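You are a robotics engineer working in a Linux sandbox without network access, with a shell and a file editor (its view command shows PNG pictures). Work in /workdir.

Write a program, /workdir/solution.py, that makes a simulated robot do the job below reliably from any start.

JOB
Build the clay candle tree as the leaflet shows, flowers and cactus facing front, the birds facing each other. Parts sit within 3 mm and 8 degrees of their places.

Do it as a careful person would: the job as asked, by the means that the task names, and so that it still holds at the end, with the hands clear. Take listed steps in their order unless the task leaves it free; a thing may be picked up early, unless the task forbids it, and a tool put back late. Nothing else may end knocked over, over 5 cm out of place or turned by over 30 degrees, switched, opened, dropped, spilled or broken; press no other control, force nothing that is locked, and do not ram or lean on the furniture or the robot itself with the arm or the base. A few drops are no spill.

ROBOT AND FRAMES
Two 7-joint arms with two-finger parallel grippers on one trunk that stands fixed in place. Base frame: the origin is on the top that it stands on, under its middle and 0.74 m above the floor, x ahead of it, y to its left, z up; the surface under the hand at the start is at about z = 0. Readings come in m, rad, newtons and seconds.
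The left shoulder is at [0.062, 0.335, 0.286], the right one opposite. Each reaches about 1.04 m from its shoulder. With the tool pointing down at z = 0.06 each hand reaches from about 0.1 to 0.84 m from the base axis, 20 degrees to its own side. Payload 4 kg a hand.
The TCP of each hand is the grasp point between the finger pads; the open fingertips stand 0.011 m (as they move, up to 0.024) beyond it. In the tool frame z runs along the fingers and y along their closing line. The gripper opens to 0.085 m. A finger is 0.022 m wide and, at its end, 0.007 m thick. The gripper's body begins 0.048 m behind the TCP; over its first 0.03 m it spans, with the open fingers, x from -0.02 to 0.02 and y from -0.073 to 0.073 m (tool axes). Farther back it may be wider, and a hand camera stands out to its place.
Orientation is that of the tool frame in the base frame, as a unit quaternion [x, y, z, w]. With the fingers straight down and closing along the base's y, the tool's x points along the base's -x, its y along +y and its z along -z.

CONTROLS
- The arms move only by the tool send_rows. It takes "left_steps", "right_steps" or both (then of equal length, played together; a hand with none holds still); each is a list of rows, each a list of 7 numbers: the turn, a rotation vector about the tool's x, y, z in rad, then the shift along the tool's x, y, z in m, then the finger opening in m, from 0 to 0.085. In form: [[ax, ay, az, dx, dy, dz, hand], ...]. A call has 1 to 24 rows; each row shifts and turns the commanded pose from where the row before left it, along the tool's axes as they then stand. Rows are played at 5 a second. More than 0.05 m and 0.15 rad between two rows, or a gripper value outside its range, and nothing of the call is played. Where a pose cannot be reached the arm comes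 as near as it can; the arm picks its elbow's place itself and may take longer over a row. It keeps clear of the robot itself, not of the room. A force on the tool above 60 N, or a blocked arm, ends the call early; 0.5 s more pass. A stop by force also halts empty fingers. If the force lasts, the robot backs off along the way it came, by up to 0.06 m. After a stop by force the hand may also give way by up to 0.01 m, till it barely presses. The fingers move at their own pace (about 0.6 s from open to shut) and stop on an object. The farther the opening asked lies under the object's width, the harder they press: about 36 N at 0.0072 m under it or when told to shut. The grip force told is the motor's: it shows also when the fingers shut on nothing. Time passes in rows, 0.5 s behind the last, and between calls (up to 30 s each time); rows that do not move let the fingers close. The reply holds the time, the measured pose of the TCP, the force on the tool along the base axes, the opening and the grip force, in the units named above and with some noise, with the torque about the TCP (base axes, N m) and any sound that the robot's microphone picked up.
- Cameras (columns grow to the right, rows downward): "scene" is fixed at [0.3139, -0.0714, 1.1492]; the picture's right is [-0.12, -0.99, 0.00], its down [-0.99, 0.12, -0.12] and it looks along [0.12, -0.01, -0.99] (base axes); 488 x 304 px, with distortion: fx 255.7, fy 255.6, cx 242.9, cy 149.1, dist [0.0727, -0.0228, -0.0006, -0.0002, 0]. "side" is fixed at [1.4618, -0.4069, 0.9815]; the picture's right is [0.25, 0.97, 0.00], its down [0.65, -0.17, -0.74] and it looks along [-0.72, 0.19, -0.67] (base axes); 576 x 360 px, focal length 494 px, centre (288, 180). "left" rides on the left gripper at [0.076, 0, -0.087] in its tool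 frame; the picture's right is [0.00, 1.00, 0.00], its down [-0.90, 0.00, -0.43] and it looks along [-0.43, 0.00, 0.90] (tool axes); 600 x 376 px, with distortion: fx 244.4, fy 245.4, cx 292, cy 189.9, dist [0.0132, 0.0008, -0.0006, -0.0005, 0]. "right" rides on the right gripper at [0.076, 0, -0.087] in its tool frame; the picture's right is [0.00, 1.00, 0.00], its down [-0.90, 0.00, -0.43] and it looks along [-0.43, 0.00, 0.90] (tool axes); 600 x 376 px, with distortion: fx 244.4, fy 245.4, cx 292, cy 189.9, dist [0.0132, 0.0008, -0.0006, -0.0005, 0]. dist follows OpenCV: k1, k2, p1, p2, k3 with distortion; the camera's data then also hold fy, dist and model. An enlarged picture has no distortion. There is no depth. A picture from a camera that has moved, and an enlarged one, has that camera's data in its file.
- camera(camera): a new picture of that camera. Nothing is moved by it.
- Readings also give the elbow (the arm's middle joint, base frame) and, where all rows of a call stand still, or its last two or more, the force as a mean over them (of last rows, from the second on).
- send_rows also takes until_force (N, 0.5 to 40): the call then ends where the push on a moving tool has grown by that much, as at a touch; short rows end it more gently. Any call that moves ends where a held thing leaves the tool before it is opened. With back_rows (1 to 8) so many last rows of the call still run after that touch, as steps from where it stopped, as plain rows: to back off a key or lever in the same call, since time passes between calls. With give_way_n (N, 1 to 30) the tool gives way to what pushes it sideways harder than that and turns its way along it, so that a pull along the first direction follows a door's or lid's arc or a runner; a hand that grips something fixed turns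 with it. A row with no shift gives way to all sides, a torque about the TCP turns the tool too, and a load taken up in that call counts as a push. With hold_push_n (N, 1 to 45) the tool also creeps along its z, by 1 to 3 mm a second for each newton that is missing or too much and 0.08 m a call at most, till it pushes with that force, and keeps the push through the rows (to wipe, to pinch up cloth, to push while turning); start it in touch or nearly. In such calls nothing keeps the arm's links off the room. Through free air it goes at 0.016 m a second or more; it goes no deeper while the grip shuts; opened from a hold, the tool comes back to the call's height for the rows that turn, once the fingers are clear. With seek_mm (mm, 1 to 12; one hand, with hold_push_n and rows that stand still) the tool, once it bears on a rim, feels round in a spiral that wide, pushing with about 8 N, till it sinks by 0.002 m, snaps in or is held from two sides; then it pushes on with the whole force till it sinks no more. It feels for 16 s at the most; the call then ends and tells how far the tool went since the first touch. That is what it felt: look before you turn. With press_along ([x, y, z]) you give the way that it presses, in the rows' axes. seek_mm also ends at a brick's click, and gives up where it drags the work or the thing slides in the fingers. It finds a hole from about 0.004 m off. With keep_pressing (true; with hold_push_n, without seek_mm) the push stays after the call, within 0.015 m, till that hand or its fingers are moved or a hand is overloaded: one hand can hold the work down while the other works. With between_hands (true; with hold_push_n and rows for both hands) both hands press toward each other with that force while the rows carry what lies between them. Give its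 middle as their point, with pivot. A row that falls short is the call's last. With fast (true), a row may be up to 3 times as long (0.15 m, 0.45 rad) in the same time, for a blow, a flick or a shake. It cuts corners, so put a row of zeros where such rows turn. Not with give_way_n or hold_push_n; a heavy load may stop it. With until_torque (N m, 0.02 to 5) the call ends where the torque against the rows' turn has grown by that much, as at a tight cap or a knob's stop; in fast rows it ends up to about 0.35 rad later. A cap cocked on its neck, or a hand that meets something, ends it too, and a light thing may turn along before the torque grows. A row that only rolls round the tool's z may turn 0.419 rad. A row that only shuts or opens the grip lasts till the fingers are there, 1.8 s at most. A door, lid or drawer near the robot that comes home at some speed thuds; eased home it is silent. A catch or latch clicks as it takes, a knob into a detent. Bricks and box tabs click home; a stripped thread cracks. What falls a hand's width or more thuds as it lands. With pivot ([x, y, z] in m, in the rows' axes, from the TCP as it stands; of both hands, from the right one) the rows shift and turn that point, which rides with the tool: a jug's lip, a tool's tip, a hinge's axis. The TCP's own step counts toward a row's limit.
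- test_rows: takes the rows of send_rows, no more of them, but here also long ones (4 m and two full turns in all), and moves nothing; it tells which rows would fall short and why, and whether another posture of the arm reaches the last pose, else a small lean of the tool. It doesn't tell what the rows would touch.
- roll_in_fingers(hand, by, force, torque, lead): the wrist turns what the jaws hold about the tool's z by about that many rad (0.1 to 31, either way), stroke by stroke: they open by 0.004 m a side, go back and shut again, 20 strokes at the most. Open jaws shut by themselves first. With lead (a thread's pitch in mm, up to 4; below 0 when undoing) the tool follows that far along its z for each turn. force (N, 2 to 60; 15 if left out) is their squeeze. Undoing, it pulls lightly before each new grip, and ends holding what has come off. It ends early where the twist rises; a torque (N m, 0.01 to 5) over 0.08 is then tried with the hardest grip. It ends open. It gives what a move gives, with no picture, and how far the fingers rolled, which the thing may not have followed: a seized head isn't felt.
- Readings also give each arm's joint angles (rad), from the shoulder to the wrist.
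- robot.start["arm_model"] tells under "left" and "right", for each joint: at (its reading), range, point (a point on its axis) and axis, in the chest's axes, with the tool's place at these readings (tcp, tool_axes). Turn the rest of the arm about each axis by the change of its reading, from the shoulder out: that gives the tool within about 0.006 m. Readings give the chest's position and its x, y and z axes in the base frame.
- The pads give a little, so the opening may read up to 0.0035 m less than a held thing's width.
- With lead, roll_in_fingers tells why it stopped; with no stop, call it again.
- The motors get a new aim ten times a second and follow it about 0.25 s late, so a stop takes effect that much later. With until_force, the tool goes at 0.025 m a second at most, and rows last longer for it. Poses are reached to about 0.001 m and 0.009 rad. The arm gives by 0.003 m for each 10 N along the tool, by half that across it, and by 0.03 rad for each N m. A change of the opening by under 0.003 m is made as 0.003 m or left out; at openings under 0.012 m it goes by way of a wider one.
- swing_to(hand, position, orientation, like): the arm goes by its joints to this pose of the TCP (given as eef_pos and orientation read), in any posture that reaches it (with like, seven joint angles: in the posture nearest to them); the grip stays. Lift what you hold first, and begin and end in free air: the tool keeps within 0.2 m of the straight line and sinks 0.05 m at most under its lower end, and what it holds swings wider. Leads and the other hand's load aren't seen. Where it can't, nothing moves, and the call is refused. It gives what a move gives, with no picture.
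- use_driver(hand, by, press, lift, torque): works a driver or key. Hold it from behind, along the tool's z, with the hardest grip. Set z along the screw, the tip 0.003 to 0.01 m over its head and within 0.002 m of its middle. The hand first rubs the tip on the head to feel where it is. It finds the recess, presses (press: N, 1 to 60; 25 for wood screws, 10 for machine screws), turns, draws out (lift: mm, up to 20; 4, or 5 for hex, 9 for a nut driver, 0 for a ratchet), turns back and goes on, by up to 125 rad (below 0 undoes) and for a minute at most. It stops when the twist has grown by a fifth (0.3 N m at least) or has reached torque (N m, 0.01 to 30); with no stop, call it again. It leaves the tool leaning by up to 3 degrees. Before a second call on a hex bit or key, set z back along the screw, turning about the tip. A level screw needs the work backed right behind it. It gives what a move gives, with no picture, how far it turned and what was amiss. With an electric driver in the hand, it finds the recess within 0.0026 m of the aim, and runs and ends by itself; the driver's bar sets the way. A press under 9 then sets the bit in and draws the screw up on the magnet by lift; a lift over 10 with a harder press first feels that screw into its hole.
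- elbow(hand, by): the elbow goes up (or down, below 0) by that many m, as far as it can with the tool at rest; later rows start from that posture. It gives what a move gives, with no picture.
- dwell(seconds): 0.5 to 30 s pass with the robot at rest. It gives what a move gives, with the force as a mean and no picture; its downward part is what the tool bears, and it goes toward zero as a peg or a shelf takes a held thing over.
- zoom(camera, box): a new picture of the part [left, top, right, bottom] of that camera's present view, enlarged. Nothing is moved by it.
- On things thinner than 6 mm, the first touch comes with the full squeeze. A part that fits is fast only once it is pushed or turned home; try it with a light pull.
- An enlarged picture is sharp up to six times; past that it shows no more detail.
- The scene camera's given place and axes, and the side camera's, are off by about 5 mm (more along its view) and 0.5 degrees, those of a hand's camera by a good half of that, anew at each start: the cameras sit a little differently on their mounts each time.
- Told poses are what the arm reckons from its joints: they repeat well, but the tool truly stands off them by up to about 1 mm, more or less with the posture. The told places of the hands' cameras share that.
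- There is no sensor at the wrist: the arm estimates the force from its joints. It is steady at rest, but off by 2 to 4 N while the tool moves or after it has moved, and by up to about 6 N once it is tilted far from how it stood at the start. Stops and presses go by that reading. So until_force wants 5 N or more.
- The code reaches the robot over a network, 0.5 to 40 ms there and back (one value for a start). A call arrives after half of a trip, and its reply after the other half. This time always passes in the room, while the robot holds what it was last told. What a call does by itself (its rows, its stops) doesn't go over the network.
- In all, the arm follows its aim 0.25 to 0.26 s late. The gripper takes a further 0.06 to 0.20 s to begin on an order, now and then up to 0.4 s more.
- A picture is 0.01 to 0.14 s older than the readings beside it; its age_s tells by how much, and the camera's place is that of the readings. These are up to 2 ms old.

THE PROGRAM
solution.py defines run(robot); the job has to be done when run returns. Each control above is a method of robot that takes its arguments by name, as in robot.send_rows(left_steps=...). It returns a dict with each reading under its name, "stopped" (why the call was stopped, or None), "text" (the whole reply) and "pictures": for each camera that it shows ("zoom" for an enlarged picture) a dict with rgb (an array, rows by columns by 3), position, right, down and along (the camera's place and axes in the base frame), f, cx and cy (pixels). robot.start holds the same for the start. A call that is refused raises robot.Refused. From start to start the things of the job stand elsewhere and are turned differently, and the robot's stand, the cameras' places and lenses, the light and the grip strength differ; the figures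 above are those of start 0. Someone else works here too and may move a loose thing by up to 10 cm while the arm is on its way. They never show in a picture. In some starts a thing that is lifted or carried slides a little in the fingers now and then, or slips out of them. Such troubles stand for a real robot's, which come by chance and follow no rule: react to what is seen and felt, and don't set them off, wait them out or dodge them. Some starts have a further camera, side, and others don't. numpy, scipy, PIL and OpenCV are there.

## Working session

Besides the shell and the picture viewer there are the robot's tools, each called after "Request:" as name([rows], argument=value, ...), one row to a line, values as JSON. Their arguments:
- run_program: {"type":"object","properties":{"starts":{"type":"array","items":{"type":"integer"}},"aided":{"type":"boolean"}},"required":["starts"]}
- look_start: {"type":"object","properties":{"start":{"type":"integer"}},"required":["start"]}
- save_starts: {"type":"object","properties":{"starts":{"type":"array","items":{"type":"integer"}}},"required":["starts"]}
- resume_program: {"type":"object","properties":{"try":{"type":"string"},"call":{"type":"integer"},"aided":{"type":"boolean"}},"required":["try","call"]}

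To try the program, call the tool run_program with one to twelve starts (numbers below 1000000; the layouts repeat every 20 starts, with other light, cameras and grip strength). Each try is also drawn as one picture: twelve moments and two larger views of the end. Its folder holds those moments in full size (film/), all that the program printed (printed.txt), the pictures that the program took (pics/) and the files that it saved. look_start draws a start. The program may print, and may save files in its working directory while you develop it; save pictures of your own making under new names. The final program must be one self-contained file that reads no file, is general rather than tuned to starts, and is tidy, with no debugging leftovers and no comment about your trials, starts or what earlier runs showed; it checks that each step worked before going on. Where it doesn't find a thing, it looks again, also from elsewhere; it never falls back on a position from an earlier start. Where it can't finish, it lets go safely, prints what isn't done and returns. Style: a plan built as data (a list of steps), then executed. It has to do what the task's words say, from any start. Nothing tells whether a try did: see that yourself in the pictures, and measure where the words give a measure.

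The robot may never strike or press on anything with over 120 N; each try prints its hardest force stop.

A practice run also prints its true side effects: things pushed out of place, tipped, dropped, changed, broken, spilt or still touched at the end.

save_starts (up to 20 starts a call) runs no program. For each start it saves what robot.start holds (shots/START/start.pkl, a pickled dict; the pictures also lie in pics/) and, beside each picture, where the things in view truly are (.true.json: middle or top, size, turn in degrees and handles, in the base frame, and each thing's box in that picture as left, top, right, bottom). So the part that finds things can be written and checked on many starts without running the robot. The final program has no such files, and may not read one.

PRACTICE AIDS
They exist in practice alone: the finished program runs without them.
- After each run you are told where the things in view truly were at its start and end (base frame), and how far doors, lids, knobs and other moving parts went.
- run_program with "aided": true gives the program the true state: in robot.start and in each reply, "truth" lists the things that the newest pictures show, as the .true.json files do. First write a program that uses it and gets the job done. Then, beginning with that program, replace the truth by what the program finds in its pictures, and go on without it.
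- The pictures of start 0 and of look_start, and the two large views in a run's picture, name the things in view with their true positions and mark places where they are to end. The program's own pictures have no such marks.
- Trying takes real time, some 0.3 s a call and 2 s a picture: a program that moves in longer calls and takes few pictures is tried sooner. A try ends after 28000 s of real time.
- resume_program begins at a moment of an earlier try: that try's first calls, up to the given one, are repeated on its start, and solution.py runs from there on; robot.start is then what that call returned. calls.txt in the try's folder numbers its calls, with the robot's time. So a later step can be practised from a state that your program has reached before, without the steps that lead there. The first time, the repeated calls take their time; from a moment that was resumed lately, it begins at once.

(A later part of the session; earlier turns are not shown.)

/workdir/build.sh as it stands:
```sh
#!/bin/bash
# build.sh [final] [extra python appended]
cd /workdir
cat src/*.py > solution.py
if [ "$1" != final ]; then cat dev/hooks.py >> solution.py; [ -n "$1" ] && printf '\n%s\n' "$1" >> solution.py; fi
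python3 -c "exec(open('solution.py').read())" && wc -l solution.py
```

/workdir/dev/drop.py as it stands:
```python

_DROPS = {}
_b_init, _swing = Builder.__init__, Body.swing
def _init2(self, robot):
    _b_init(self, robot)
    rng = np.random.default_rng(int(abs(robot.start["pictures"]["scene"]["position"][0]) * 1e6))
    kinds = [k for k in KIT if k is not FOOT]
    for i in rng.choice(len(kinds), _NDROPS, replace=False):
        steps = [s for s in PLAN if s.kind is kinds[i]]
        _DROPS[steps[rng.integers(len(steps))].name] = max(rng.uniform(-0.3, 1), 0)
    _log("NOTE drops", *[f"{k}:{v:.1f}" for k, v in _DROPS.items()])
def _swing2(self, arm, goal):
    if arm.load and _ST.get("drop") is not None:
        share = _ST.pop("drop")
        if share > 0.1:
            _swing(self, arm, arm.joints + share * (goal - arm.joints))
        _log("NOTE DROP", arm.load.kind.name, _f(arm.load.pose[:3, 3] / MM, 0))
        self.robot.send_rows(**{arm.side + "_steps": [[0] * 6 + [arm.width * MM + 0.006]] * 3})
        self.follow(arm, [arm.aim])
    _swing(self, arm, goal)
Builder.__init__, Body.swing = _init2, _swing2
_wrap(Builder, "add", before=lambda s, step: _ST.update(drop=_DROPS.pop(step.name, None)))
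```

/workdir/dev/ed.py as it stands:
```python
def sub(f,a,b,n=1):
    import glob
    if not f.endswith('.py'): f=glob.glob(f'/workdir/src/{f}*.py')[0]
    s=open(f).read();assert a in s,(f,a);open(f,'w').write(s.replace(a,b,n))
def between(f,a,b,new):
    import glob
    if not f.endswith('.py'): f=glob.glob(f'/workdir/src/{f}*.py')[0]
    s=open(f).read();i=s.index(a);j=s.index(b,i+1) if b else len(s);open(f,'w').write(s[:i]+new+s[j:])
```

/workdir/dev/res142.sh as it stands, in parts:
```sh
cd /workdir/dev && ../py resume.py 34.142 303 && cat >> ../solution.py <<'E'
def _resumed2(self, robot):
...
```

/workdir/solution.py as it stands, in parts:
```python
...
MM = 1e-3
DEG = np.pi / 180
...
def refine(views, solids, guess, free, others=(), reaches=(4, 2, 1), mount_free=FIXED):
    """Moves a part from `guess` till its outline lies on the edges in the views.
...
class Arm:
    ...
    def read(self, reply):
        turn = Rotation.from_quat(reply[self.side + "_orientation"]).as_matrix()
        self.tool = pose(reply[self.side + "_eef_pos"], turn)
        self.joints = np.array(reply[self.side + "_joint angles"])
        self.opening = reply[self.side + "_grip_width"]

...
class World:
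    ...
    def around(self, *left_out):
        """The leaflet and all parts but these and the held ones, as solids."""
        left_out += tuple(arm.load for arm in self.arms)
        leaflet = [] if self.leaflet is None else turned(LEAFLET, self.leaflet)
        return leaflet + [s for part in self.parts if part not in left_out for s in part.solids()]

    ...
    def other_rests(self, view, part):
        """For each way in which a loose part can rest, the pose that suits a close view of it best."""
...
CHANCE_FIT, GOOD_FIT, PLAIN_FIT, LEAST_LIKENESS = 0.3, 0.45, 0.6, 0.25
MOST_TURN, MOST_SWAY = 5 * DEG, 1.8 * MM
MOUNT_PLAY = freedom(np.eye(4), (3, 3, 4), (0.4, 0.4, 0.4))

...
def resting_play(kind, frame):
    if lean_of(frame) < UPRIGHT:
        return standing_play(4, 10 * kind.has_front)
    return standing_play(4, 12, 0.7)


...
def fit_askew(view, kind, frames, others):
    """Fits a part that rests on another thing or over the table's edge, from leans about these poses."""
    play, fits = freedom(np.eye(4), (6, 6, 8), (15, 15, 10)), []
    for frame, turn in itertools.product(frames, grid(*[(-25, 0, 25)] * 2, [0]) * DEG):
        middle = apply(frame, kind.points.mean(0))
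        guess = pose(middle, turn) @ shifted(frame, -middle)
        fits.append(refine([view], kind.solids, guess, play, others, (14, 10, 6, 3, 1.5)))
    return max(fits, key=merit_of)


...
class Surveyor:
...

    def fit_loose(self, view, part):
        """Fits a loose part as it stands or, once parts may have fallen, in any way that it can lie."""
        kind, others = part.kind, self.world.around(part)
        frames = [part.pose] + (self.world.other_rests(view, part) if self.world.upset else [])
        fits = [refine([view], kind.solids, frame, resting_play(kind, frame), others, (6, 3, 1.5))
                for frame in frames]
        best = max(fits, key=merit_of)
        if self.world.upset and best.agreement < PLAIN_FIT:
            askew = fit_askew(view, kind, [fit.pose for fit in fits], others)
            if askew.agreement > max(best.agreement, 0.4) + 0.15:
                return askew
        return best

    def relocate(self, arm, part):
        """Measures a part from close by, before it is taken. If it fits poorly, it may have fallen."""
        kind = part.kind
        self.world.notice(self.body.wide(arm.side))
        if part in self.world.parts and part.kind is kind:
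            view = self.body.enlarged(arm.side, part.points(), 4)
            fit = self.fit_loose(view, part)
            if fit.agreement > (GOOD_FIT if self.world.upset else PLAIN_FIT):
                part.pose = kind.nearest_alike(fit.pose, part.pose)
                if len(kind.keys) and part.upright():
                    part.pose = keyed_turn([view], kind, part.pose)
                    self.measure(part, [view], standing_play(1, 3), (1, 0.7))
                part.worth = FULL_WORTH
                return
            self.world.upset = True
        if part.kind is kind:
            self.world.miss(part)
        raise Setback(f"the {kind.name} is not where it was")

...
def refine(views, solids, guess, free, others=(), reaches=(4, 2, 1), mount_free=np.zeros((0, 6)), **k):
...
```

```bash
cd /workdir && cat > /tmp/p3.py <<'E'
import sys;sys.path.insert(0,'/workdir/dev')
from ed import *
between('85','''    def fit_loose(self, view, part):''','''    def relocate(self, arm, part):''','''    def fit_loose(self, view, part):
        """Fits a loose part as it stands or, once parts may have fallen, in any way that it can lie."""
        kind, others = part.kind, self.world.around(part)
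        frames = [part.pose] + (self.world.other_rests(view, part) if self.world.upset else [])
        fits = []
        for reaches in ((6, 3, 1.5), FAR_REACHES):
            fits += [refine([view], kind.solids, frame, resting_play(kind, frame), others, reaches)
                     for frame in frames]
            best = max(fits, key=merit_of)
            if best.agreement > PLAIN_FIT or not self.world.upset:
                return best
        askew = fit_askew(view, kind, [fit.pose for fit in fits[:len(frames)]], others)
        return askew if askew.agreement > max(best.agreement, 0.4) + 0.15 else best

''')
sub('85','others, (14, 10, 6, 3, 1.5)))','others, FAR_REACHES))')
sub('85','''MOST_TURN, MOST_SWAY = 5 * DEG, 1.8 * MM
''','''MOST_TURN, MOST_SWAY, FAR_REACHES = 5 * DEG, 1.8 * MM, (14, 10, 6, 3, 1.5)
''')
E
./py /tmp/p3.py && ./build.sh final && ./py dev/lint.py && cp solution.py dev/cand_v4.txt && ./build.sh && (echo "_NDROPS = 3"; cat dev/drop.py) >> solution.py && ./py -c "import ast;ast.parse(open('/workdir/solution.py').read())"
```

```text
2437 solution.py
undefined []
unused ['run']
unread attrs []
unknown attrs ['astype']
long 0 lines 2437
2668 solution.py
```

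Request:
run_program(starts=[900,903,906,909,912,915,918,921])

```text
start 900: the program ran to its end; ended at 900 s after 559 calls; force stops 0; side effects: none; picture: runs/038_start900/film.png
truly, at the start (base frame, m): clay tree foot middle [0.457, -0.233, 0.103], turned -11.0 degrees; long bough middle [0.514, -0.045, 0.028], turned 138.0 degrees; tall bead middle [0.282, -0.127, 0.021], turned -33.0 degrees; short bough middle [0.725, -0.265, 0.025], turned -6.0 degrees; short bead middle [0.201, 0.195, 0.011], turned 56.0 degrees; clay cactus middle [0.273, 0.12, 0.029], turned -148.0 degrees; clay pineapple middle [0.337, 0.039, 0.027], turned 133.0 degrees; clay pineapple middle [0.164, 0.296, 0.027], turned 115.0 degrees; yellow clay flower middle [0.637, -0.336, 0.025], turned 141.0 degrees; yellow clay flower middle [0.245, -0.061, 0.025], turned -73.0 degrees; pink clay flower middle [0.553, -0.349, 0.025], turned 130.0 degrees; pink clay flower middle [0.385, -0.019, 0.025], turned 121.0 degrees; clay bird middle [0.688, -0.374, 0.023], turned 147.0 degrees; clay bird middle [0.181, 0.049, 0.023], turned 90.0 degrees; candle cup middle [0.596, -0.436, 0.018], turned -108.0 degrees; candle cup middle [0.336, -0.068, 0.018], turned 116.0 degrees
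truly, at the end (base frame, m): clay tree foot middle [0.457, -0.233, 0.103], turned -11.0 degrees; long bough middle [0.457, -0.233, 0.104], turned 170.0 degrees; tall bead middle [0.456, -0.232, 0.123], turned -100.0 degrees; short bough middle [0.457, -0.232, 0.169], turned -11.0 degrees; short bead middle [0.457, -0.233, 0.181], turned -10.0 degrees; clay cactus middle [0.445, -0.293, 0.052], turned 169.0 degrees; clay pineapple middle [0.406, -0.267, 0.05], turned 85.0 degrees; clay pineapple middle [0.491, -0.283, 0.05], turned 48.0 degrees; yellow clay flower middle [0.512, -0.243, 0.122], turned 169.0 degrees; yellow clay flower middle [0.401, -0.223, 0.122], turned -10.0 degrees; pink clay flower middle [0.557, -0.251, 0.128], turned 169.0 degrees; pink clay flower middle [0.357, -0.215, 0.128], turned 169.0 degrees; clay bird middle [0.53, -0.246, 0.203], turned 170.0 degrees; clay bird middle [0.383, -0.218, 0.203], turned -11.0 degrees; candle cup middle [0.307, -0.206, 0.138], turned -74.0 degrees; candle cup middle [0.457, -0.233, 0.21], turned 55.0 degrees

start 903: the program ran to its end; ended at 930 s after 578 calls; force stops 0; side effects: none; picture: runs/038_start903/film.png
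truly, at the start (base frame, m): clay tree foot middle [0.299, -0.182, 0.103], turned 133.0 degrees; long bough middle [0.46, -0.034, 0.028], turned 143.0 degrees; tall bead middle [0.425, -0.249, 0.021], turned -118.0 degrees; short bough middle [0.691, -0.216, 0.025], turned 146.0 degrees; short bead middle [0.225, 0.241, 0.011], turned 114.0 degrees; clay cactus middle [0.226, 0.156, 0.029], turned 121.0 degrees; clay pineapple middle [0.164, 0.215, 0.027], turned -162.0 degrees; clay pineapple middle [0.407, -0.114, 0.027], turned -56.0 degrees; yellow clay flower middle [0.627, -0.256, 0.025], turned -110.0 degrees; yellow clay flower middle [0.093, -0.026, 0.025], turned 138.0 degrees; pink clay flower middle [0.432, -0.383, 0.025], turned 164.0 degrees; pink clay flower middle [0.13, 0.028, 0.025], turned 135.0 degrees; clay bird middle [0.651, -0.349, 0.023], turned 143.0 degrees; clay bird middle [0.159, 0.092, 0.023], turned 136.0 degrees; candle cup middle [0.723, -0.438, 0.018], turned -25.0 degrees; candle cup middle [0.163, -0.056, 0.018], turned 50.0 degrees
truly, at the end (base frame, m): clay tree foot middle [0.299, -0.182, 0.103], turned 133.0 degrees; long bough middle [0.298, -0.182, 0.104], turned 133.0 degrees; tall bead middle [0.299, -0.182, 0.123], turned -46.0 degrees; short bough middle [0.298, -0.182, 0.169], turned 133.0 degrees; short bead middle [0.299, -0.182, 0.181], turned 47.0 degrees; clay cactus middle [0.343, -0.14, 0.052], turned 131.0 degrees; clay pineapple middle [0.36, -0.184, 0.05], turned -179.0 degrees; clay pineapple middle [0.301, -0.121, 0.05], turned 5.0 degrees; yellow clay flower middle [0.336, -0.222, 0.122], turned -46.0 degrees; yellow clay flower middle [0.26, -0.141, 0.122], turned -48.0 degrees; pink clay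 flower middle [0.368, -0.256, 0.128], turned 136.0 degrees; pink clay flower middle [0.229, -0.108, 0.128], turned 133.0 degrees; clay bird middle [0.349, -0.237, 0.203], turned 133.0 degrees; clay bird middle [0.247, -0.127, 0.203], turned -48.0 degrees; candle cup middle [0.194, -0.071, 0.138], turned 53.0 degrees; candle cup middle [0.299, -0.182, 0.21], turned 33.0 degrees

start 906: the program ran to its end; ended at 944 s after 581 calls; force stops 0; side effects: none; picture: runs/038_start906/film.png
truly, at the start (base frame, m): clay tree foot middle [0.3, -0.102, 0.103], turned 39.0 degrees; long bough middle [0.49, 0.018, 0.028], turned 131.0 degrees; tall bead middle [0.393, -0.267, 0.021], turned -64.0 degrees; short bough middle [0.727, -0.302, 0.025], turned 131.0 degrees; short bead middle [0.054, 0.216, 0.011], turned 179.0 degrees; clay cactus middle [0.131, 0.114, 0.029], turned 168.0 degrees; clay pineapple middle [0.222, 0.272, 0.027], turned 18.0 degrees; clay pineapple middle [0.121, 0.269, 0.027], turned 152.0 degrees; yellow clay flower middle [0.622, -0.24, 0.025], turned 139.0 degrees; yellow clay flower middle [0.095, -0.07, 0.025], turned 47.0 degrees; pink clay flower middle [0.583, -0.195, 0.025], turned 123.0 degrees; pink clay flower middle [0.19, -0.005, 0.025], turned 118.0 degrees; clay bird middle [0.551, -0.4, 0.023], turned 157.0 degrees; clay bird middle [0.088, 0.053, 0.023], turned 170.0 degrees; candle cup middle [0.457, -0.193, 0.018], turned -29.0 degrees; candle cup middle [0.236, 0.186, 0.018], turned 160.0 degrees
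truly, at the end (base frame, m): clay tree foot middle [0.3, -0.102, 0.103], turned 39.0 degrees; long bough middle [0.3, -0.102, 0.104], turned 39.0 degrees; tall bead middle [0.301, -0.102, 0.123], turned -53.0 degrees; short bough middle [0.301, -0.102, 0.169], turned 39.0 degrees; short bead middle [0.3, -0.102, 0.181], turned 129.0 degrees; clay cactus middle [0.339, -0.149, 0.052], turned -140.0 degrees; clay pineapple middle [0.295, -0.163, 0.05], turned 26.0 degrees; clay pineapple middle [0.361, -0.108, 0.05], turned -155.0 degrees; yellow clay flower middle [0.257, -0.137, 0.122], turned -142.0 degrees; yellow clay flower middle [0.344, -0.067, 0.122], turned 42.0 degrees; pink clay flower middle [0.221, -0.166, 0.128], turned -140.0 degrees; pink clay flower middle [0.38, -0.039, 0.128], turned 39.0 degrees; clay bird middle [0.242, -0.149, 0.203], turned 39.0 degrees; clay bird middle [0.359, -0.054, 0.203], turned -141.0 degrees; candle cup middle [0.419, -0.007, 0.138], turned -17.0 degrees; candle cup middle [0.3, -0.102, 0.21], turned 139.0 degrees

start 909: the program ran to its end; ended at 989 s after 616 calls; force stops 0; side effects: none; picture: runs/038_start909/film.png
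truly, at the start (base frame, m): clay tree foot middle [0.396, -0.221, 0.103], turned 51.0 degrees; long bough middle [0.455, -0.091, 0.028], turned 134.0 degrees; tall bead middle [0.312, -0.421, 0.021], turned -28.0 degrees; short bough middle [0.731, -0.4, 0.025], turned 137.0 degrees; short bead middle [0.546, -0.095, 0.011], turned -18.0 degrees; clay cactus middle [0.281, -0.054, 0.029], turned 14.0 degrees; clay pineapple middle [0.199, 0.147, 0.027], turned -5.0 degrees; clay pineapple middle [0.071, -0.111, 0.027], turned 135.0 degrees; yellow clay flower middle [0.53, -0.329, 0.025], turned -167.0 degrees; yellow clay flower middle [0.159, -0.109, 0.025], turned 130.0 degrees; pink clay flower middle [0.529, -0.42, 0.025], turned 149.0 degrees; pink clay flower middle [0.22, 0.013, 0.025], turned -176.0 degrees; clay bird middle [0.627, -0.408, 0.023], turned 161.0 degrees; clay bird middle [0.126, 0.018, 0.023], turned 120.0 degrees; candle cup middle [0.659, -0.259, 0.018], turned 177.0 degrees; candle cup middle [0.265, -0.158, 0.018], turned 22.0 degrees
truly, at the end (base frame, m): clay tree foot middle [0.396, -0.221, 0.103], turned 51.0 degrees; long bough middle [0.396, -0.221, 0.104], turned 51.0 degrees; tall bead middle [0.396, -0.22, 0.123], turned 49.0 degrees; short bough middle [0.396, -0.221, 0.169], turned -130.0 degrees; short bead middle [0.396, -0.221, 0.181], turned -40.0 degrees; clay cactus middle [0.443, -0.259, 0.052], turned 52.0 degrees; clay pineapple middle [0.457, -0.215, 0.05], turned 93.0 degrees; clay pineapple middle [0.403, -0.281, 0.05], turned 81.0 degrees; yellow clay flower middle [0.361, -0.265, 0.122], turned -129.0 degrees; yellow clay flower middle [0.432, -0.178, 0.122], turned -130.0 degrees; pink clay flower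 middle [0.332, -0.3, 0.128], turned -129.0 degrees; pink clay flower middle [0.461, -0.142, 0.128], turned -129.0 degrees; clay bird middle [0.348, -0.278, 0.203], turned 51.0 degrees; clay bird middle [0.444, -0.164, 0.203], turned -129.0 degrees; candle cup middle [0.3, -0.339, 0.138], turned 150.0 degrees; candle cup middle [0.396, -0.221, 0.21], turned 60.0 degrees

start 912: the program ran to its end; ended at 1076 s after 450 calls; force stops 0; side effects: tree low on the floor; picture: runs/038_start912/film.png
truly, at the start (base frame, m): clay tree foot middle [0.261, -0.289, 0.103], turned 156.0 degrees; long bough middle [-0.052, -0.38, 0.028], turned -96.0 degrees; tall bead middle [0.264, -0.018, 0.021], turned -160.0 degrees; short bough middle [-0.016, 0.184, 0.025], turned -108.0 degrees; short bead middle [0.022, -0.617, 0.011], turned -112.0 degrees; clay cactus middle [0.017, -0.506, 0.029], turned -70.0 degrees; clay pineapple middle [-0.003, -0.698, 0.027], turned 62.0 degrees; clay pineapple middle [0.281, -0.551, 0.027], turned -159.0 degrees; yellow clay flower middle [0.022, -0.144, 0.025], turned 141.0 degrees; yellow clay flower middle [0.208, -0.502, 0.025], turned -123.0 degrees; pink clay flower middle [0.136, -0.027, 0.025], turned -117.0 degrees; pink clay flower middle [0.094, -0.407, 0.025], turned -143.0 degrees; clay bird middle [0.121, 0.086, 0.023], turned -89.0 degrees; clay bird middle [0.184, -0.565, 0.023], turned 91.0 degrees; candle cup middle [0.247, 0.198, 0.018], turned -153.0 degrees; candle cup middle [0.044, -0.231, 0.018], turned 164.0 degrees
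truly, at the end (base frame, m): clay tree foot middle [0.261, -0.289, 0.103], turned 156.0 degrees; long bough middle [0.429, -1.232, -0.721], turned -2.0 degrees; tall bead middle [0.264, -0.018, 0.021], turned -160.0 degrees; short bough middle [-0.016, 0.184, 0.025], turned -108.0 degrees; short bead middle [0.021, -0.618, 0.011], turned -112.0 degrees; clay cactus middle [0.286, -0.234, 0.052], turned -24.0 degrees; clay pineapple middle [0.24, -0.232, 0.05], turned 128.0 degrees; clay pineapple middle [0.318, -0.268, 0.05], turned -170.0 degrees; yellow clay flower middle [0.022, -0.144, 0.025], turned 141.0 degrees; yellow clay flower middle [0.208, -0.502, 0.025], turned -123.0 degrees; pink clay flower middle [0.136, -0.027, 0.025], turned -117.0 degrees; pink clay flower middle [0.413, -0.532, 0.025], turned -30.0 degrees; clay bird middle [0.121, 0.086, 0.023], turned -89.0 degrees; clay bird middle [0.184, -0.565, 0.023], turned 91.0 degrees; candle cup middle [0.247, 0.198, 0.018], turned -153.0 degrees; candle cup middle [0.044, -0.231, 0.018], turned 164.0 degrees

start 915: the program ran to its end; ended at 986 s after 608 calls; force stops 0; side effects: none; picture: runs/038_start915/film.png
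truly, at the start (base frame, m): clay tree foot middle [0.217, -0.137, 0.103], turned 35.0 degrees; long bough middle [0.401, -0.001, 0.028], turned -35.0 degrees; tall bead middle [0.706, -0.365, 0.021], turned -25.0 degrees; short bough middle [0.354, -0.328, 0.025], turned -40.0 degrees; short bead middle [0.276, 0.0, 0.011], turned 21.0 degrees; clay cactus middle [0.168, 0.135, 0.029], turned 157.0 degrees; clay pineapple middle [0.162, 0.298, 0.027], turned -19.0 degrees; clay pineapple middle [0.186, 0.195, 0.027], turned -38.0 degrees; yellow clay flower middle [0.532, -0.159, 0.025], turned 116.0 degrees; yellow clay flower middle [0.105, -0.033, 0.025], turned 20.0 degrees; pink clay flower middle [0.469, -0.186, 0.025], turned 166.0 degrees; pink clay flower middle [0.185, 0.06, 0.025], turned -106.0 degrees; clay bird middle [0.501, -0.368, 0.023], turned 149.0 degrees; clay bird middle [0.061, 0.109, 0.023], turned 98.0 degrees; candle cup middle [0.649, -0.324, 0.018], turned -137.0 degrees; candle cup middle [0.039, -0.105, 0.018], turned -3.0 degrees
truly, at the end (base frame, m): clay tree foot middle [0.264, -0.117, 0.103], turned 35.0 degrees; long bough middle [0.264, -0.117, 0.104], turned 34.0 degrees; tall bead middle [0.264, -0.117, 0.123], turned 124.0 degrees; short bough middle [0.264, -0.117, 0.169], turned 34.0 degrees; short bead middle [0.264, -0.117, 0.181], turned 34.0 degrees; clay cactus middle [0.299, -0.167, 0.052], turned -145.0 degrees; clay pineapple middle [0.324, -0.128, 0.05], turned 30.0 degrees; clay pineapple middle [0.253, -0.177, 0.05], turned -33.0 degrees; yellow clay flower middle [0.311, -0.086, 0.122], turned 34.0 degrees; yellow clay flower middle [0.218, -0.149, 0.122], turned 36.0 degrees; pink clay flower middle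 [0.348, -0.06, 0.128], turned -146.0 degrees; pink clay flower middle [0.179, -0.175, 0.128], turned -145.0 degrees; clay bird middle [0.202, -0.159, 0.203], turned 34.0 degrees; clay bird middle [0.327, -0.075, 0.203], turned -145.0 degrees; candle cup middle [0.39, -0.032, 0.138], turned -65.0 degrees; candle cup middle [0.264, -0.117, 0.21], turned -44.0 degrees

start 918: the program ran to its end; ended at 1275 s after 723 calls; force stops 0; side effects: none; picture: runs/038_start918/film.png
truly, at the start (base frame, m): clay tree foot middle [0.246, -0.258, 0.103], turned -83.0 degrees; long bough middle [0.43, -0.255, 0.028], turned 90.0 degrees; tall bead middle [0.242, -0.397, 0.021], turned -50.0 degrees; short bough middle [0.281, -0.77, 0.025], turned 86.0 degrees; short bead middle [0.352, -0.419, 0.011], turned 135.0 degrees; clay cactus middle [0.379, -0.016, 0.029], turned 98.0 degrees; clay pineapple middle [0.415, 0.097, 0.027], turned -100.0 degrees; clay pineapple middle [0.245, 0.038, 0.027], turned 85.0 degrees; yellow clay flower middle [0.315, -0.487, 0.025], turned 97.0 degrees; yellow clay flower middle [0.149, 0.032, 0.025], turned 81.0 degrees; pink clay flower middle [0.164, -0.385, 0.025], turned 86.0 degrees; pink clay flower middle [0.301, -0.083, 0.025], turned 107.0 degrees; clay bird middle [0.332, -0.54, 0.023], turned 9.0 degrees; clay bird middle [0.329, 0.079, 0.023], turned 63.0 degrees; candle cup middle [0.147, -0.454, 0.018], turned -158.0 degrees; candle cup middle [0.165, -0.063, 0.018], turned -141.0 degrees
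truly, at the end (base frame, m): clay tree foot middle [0.246, -0.258, 0.103], turned -83.0 degrees; long bough middle [0.246, -0.258, 0.104], turned 97.0 degrees; tall bead middle [0.246, -0.258, 0.123], turned -83.0 degrees; short bough middle [0.246, -0.258, 0.169], turned 97.0 degrees; short bead middle [0.246, -0.258, 0.181], turned -173.0 degrees; clay cactus middle [0.186, -0.266, 0.052], turned 95.0 degrees; clay pineapple middle [0.208, -0.306, 0.05], turned -95.0 degrees; clay pineapple middle [0.199, -0.22, 0.05], turned 123.0 degrees; yellow clay flower middle [0.253, -0.313, 0.122], turned 95.0 degrees; yellow clay flower middle [0.239, -0.202, 0.122], turned 95.0 degrees; pink clay flower middle [0.259, -0.359, 0.128], turned 96.0 degrees; pink clay flower middle [0.233, -0.157, 0.128], turned 97.0 degrees; clay bird middle [0.256, -0.332, 0.203], turned 97.0 degrees; clay bird middle [0.237, -0.183, 0.203], turned -83.0 degrees; candle cup middle [0.227, -0.107, 0.138], turned -32.0 degrees; candle cup middle [0.246, -0.258, 0.21], turned -153.0 degrees

start 921: the program ran to its end; ended at 1070 s after 640 calls; force stops 0; side effects: none; picture: runs/038_start921/film.png
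truly, at the start (base frame, m): clay tree foot middle [0.355, -0.216, 0.103], turned 118.0 degrees; long bough middle [0.476, -0.009, 0.028], turned 139.0 degrees; tall bead middle [0.468, -0.426, 0.021], turned 76.0 degrees; short bough middle [0.662, -0.224, 0.025], turned 126.0 degrees; short bead middle [0.146, -0.166, 0.011], turned 161.0 degrees; clay cactus middle [0.314, 0.124, 0.029], turned 81.0 degrees; clay pineapple middle [0.292, 0.028, 0.027], turned -127.0 degrees; clay pineapple middle [0.212, 0.229, 0.027], turned 153.0 degrees; yellow clay flower middle [0.578, -0.295, 0.025], turned 141.0 degrees; yellow clay flower middle [0.16, -0.008, 0.025], turned -73.0 degrees; pink clay flower middle [0.508, -0.301, 0.025], turned 165.0 degrees; pink clay flower middle [0.24, -0.058, 0.025], turned 163.0 degrees; clay bird middle [0.631, -0.334, 0.023], turned 142.0 degrees; clay bird middle [0.135, 0.061, 0.023], turned 107.0 degrees; candle cup middle [0.43, -0.077, 0.018], turned 42.0 degrees; candle cup middle [0.311, -0.029, 0.018], turned 54.0 degrees
truly, at the end (base frame, m): clay tree foot middle [0.355, -0.216, 0.103], turned 118.0 degrees; long bough middle [0.355, -0.216, 0.104], turned 118.0 degrees; tall bead middle [0.355, -0.216, 0.123], turned 117.0 degrees; short bough middle [0.355, -0.216, 0.169], turned 118.0 degrees; short bead middle [0.355, -0.216, 0.181], turned -62.0 degrees; clay cactus middle [0.409, -0.187, 0.052], turned 119.0 degrees; clay pineapple middle [0.413, -0.233, 0.05], turned 128.0 degrees; clay pineapple middle [0.373, -0.158, 0.05], turned 152.0 degrees; yellow clay flower middle [0.381, -0.265, 0.122], turned 118.0 degrees; yellow clay flower middle [0.328, -0.166, 0.122], turned -62.0 degrees; pink clay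 flower middle [0.307, -0.126, 0.128], turned 117.0 degrees; pink clay flower middle [0.403, -0.306, 0.128], turned 117.0 degrees; clay bird middle [0.392, -0.282, 0.203], turned 119.0 degrees; clay bird middle [0.32, -0.15, 0.203], turned -61.0 degrees; candle cup middle [0.355, -0.216, 0.21], turned 26.0 degrees; candle cup middle [0.283, -0.082, 0.138], turned 37.0 degrees
```

```bash
cd /workdir && for r in runs/038_*; do echo "== $r: $(grep -h 'not done\|is built' $r/printed.txt | cut -c1-60)"; grep "DROP\|SETBACK" $r/log.txt | cut -c13-90 | grep -v "slipped out" | uniq -c | cut -c5- | head -12; done; grep -n "DROP long" -B12 -A3 runs/038_start912/log.txt | cut -c1-150; grep furniture runs/038_start912/log.txt | tail -1
```

```text
== runs/038_start900: the candle tree is built
  1 NOTE DROP pineapple [216.,271.,85.]
  1 NOTE DROP long bough [514.,-45.,78.]
  1 NOTE DROP tall bead [303.,-126.,81.]
  1 SETBACK the candle is not where it was
== runs/038_start903: the candle tree is built
  1 NOTE DROP pineapple [401.,-129.,87.]
  1 NOTE DROP tall bead [413.,-224.,105.]
  1 NOTE DROP short bough [485.,-155.,203.]
  1 SETBACK the fingers did not get hold of the cup
  1 SETBACK the cup is not where it was
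== runs/038_start906: the candle tree is built
  1 NOTE DROP short bough [728.,-302.,70.]
  1 NOTE DROP cup [458.,-192.,57.]
  1 NOTE DROP candle [559.,-124.,166.]
== runs/038_start909: the candle tree is built
  1 NOTE DROP pineapple [380.,-3.,243.]
  1 NOTE DROP long bough [456.,-90.,79.]
  1 NOTE DROP short bough [644.,-303.,158.]
== runs/038_start912: not done: long bough, left yellow flower, right yellow flowe
  1 NOTE DROP cactus [86.,-552.,109.]
  1 NOTE DROP long bough [-9.,-792.,254.]
 12 SETBACK no long bough is to be seen
== runs/038_start915: the candle tree is built
  1 SETBACK the foot could not be measured
  1 NOTE DROP tall bead [385.,-100.,216.]
  1 NOTE DROP cup [621.,-248.,84.]
  1 NOTE DROP candle [156.,42.,225.]
== runs/038_start918: the candle tree is built
  1 NOTE DROP cactus [389.,-32.,91.]
  1 NOTE DROP long bough [325.,-316.,170.]
  1 SETBACK no long bough is to be seen
  1 SETBACK the long bough is not where it was
  1 NOTE DROP tall bead [-24.,-155.,62.]
== runs/038_start921: the candle tree is built
  1 NOTE DROP pink flower [241.,-59.,69.]
  1 NOTE DROP short bead [272.,-221.,184.]
  1 NOTE DROP bird [471.,-289.,211.]
  1 SETBACK the fingers did not get hold of the bird
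206- 174  331.3   grip r 0.051000000000000004 -> 0.0512 drift [-0.2,0.,-0.1][0.,0.,0.]
207- 176  331.3   fit long bough 1 agree 0.94 moved [4.9,0.7,0.6][-0.,-0.,-0.5] at [-52.2,-380.4,0.6] yaw -96.1 lean 0.0
208- 176  331.3   fit long bough 1 agree 0.94 moved [-0.8,-0.,0.6][0.,0.,0.] at [-52.2,-380.5,0.6] yaw 83.9 lean 0.0
209- 176  331.3   fit long bough 1 agree 0.12 moved [-2.2,-0.,-1.7][0.1,0.3,-0.2] at [-78.3,-376.8,18.8] yaw -94.1 lean 89.9
210- 176  331.3   fit long bough 1 agree 0.18 moved [-3.5,-0.,-0.1][0.1,1.6,1.2] at [-77.5,-375.3,27.5] yaw -95.9 lean 113.9
211- 176  331.3   grip r 0.051000000000000004 -> 0.0512 drift [0.,0.,0.][0.,0.,0.]
212- 177  333.6   straight r 4.8 err [-0.2,-0.5,0.1] [-0.1,0.2,-0.1] F [-0.8,0.,0.2] 
213- 178  337.3   straight r 77.6 err [0.3,0.5,0.4] [-0.,0.1,-0.1] F [0.2,-0.2,1.2] {'until_force': 8}
214- 179  338.9   grip r 0 -> 0.0376 drift [-0.8,0.2,0.7][0.1,-0.1,0.]
215- 180  338.9   fit long bough 1 agree 0.95 moved [-0.4,0.3,0.1][0.,-0.,0.1] at [-51.9,-380.1,0.7] yaw -96.0 lean 0.0
216- 181  340.4   straight r 78.1 err [0.2,-0.,0.2] [-0.2,0.1,-0.2] F [-0.3,-1.3,-3.4] 
217- 182  345.5   swing r [-1.75,0.45,-0.07,1.35,0.05,1.43,2.78] off 0.01 [-5.,-787.,284.]
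218: 182  345.5 NOTE DROP long bough [-9.,-792.,254.]
219- 184  348.0 NOTE miss long_bough[-9,-792]0.60L
220- 184  348.0 SETBACK the part slipped out
221- 185  350.6   swing r [-1.45,-0.04,0.,1.98,0.19,1.,2.41] off 0.03 [56.,-673.,294.]
  41   66.8   furniture [264.,-232.] -90 [357.,108.] -93
```

```bash
cd /workdir && ./build.sh final && ./py dev/lint.py && cmp solution.py dev/cand_v4.txt && grep -c "_log\|_DROPS\|pickle\|open(" solution.py; diff dev/final_v3.txt solution.py | grep '^[<>]' | wc -l
```

```text
2437 solution.py
undefined []
unused ['run']
unread attrs []
unknown attrs ['astype']
long 0 lines 2437
0
74
```

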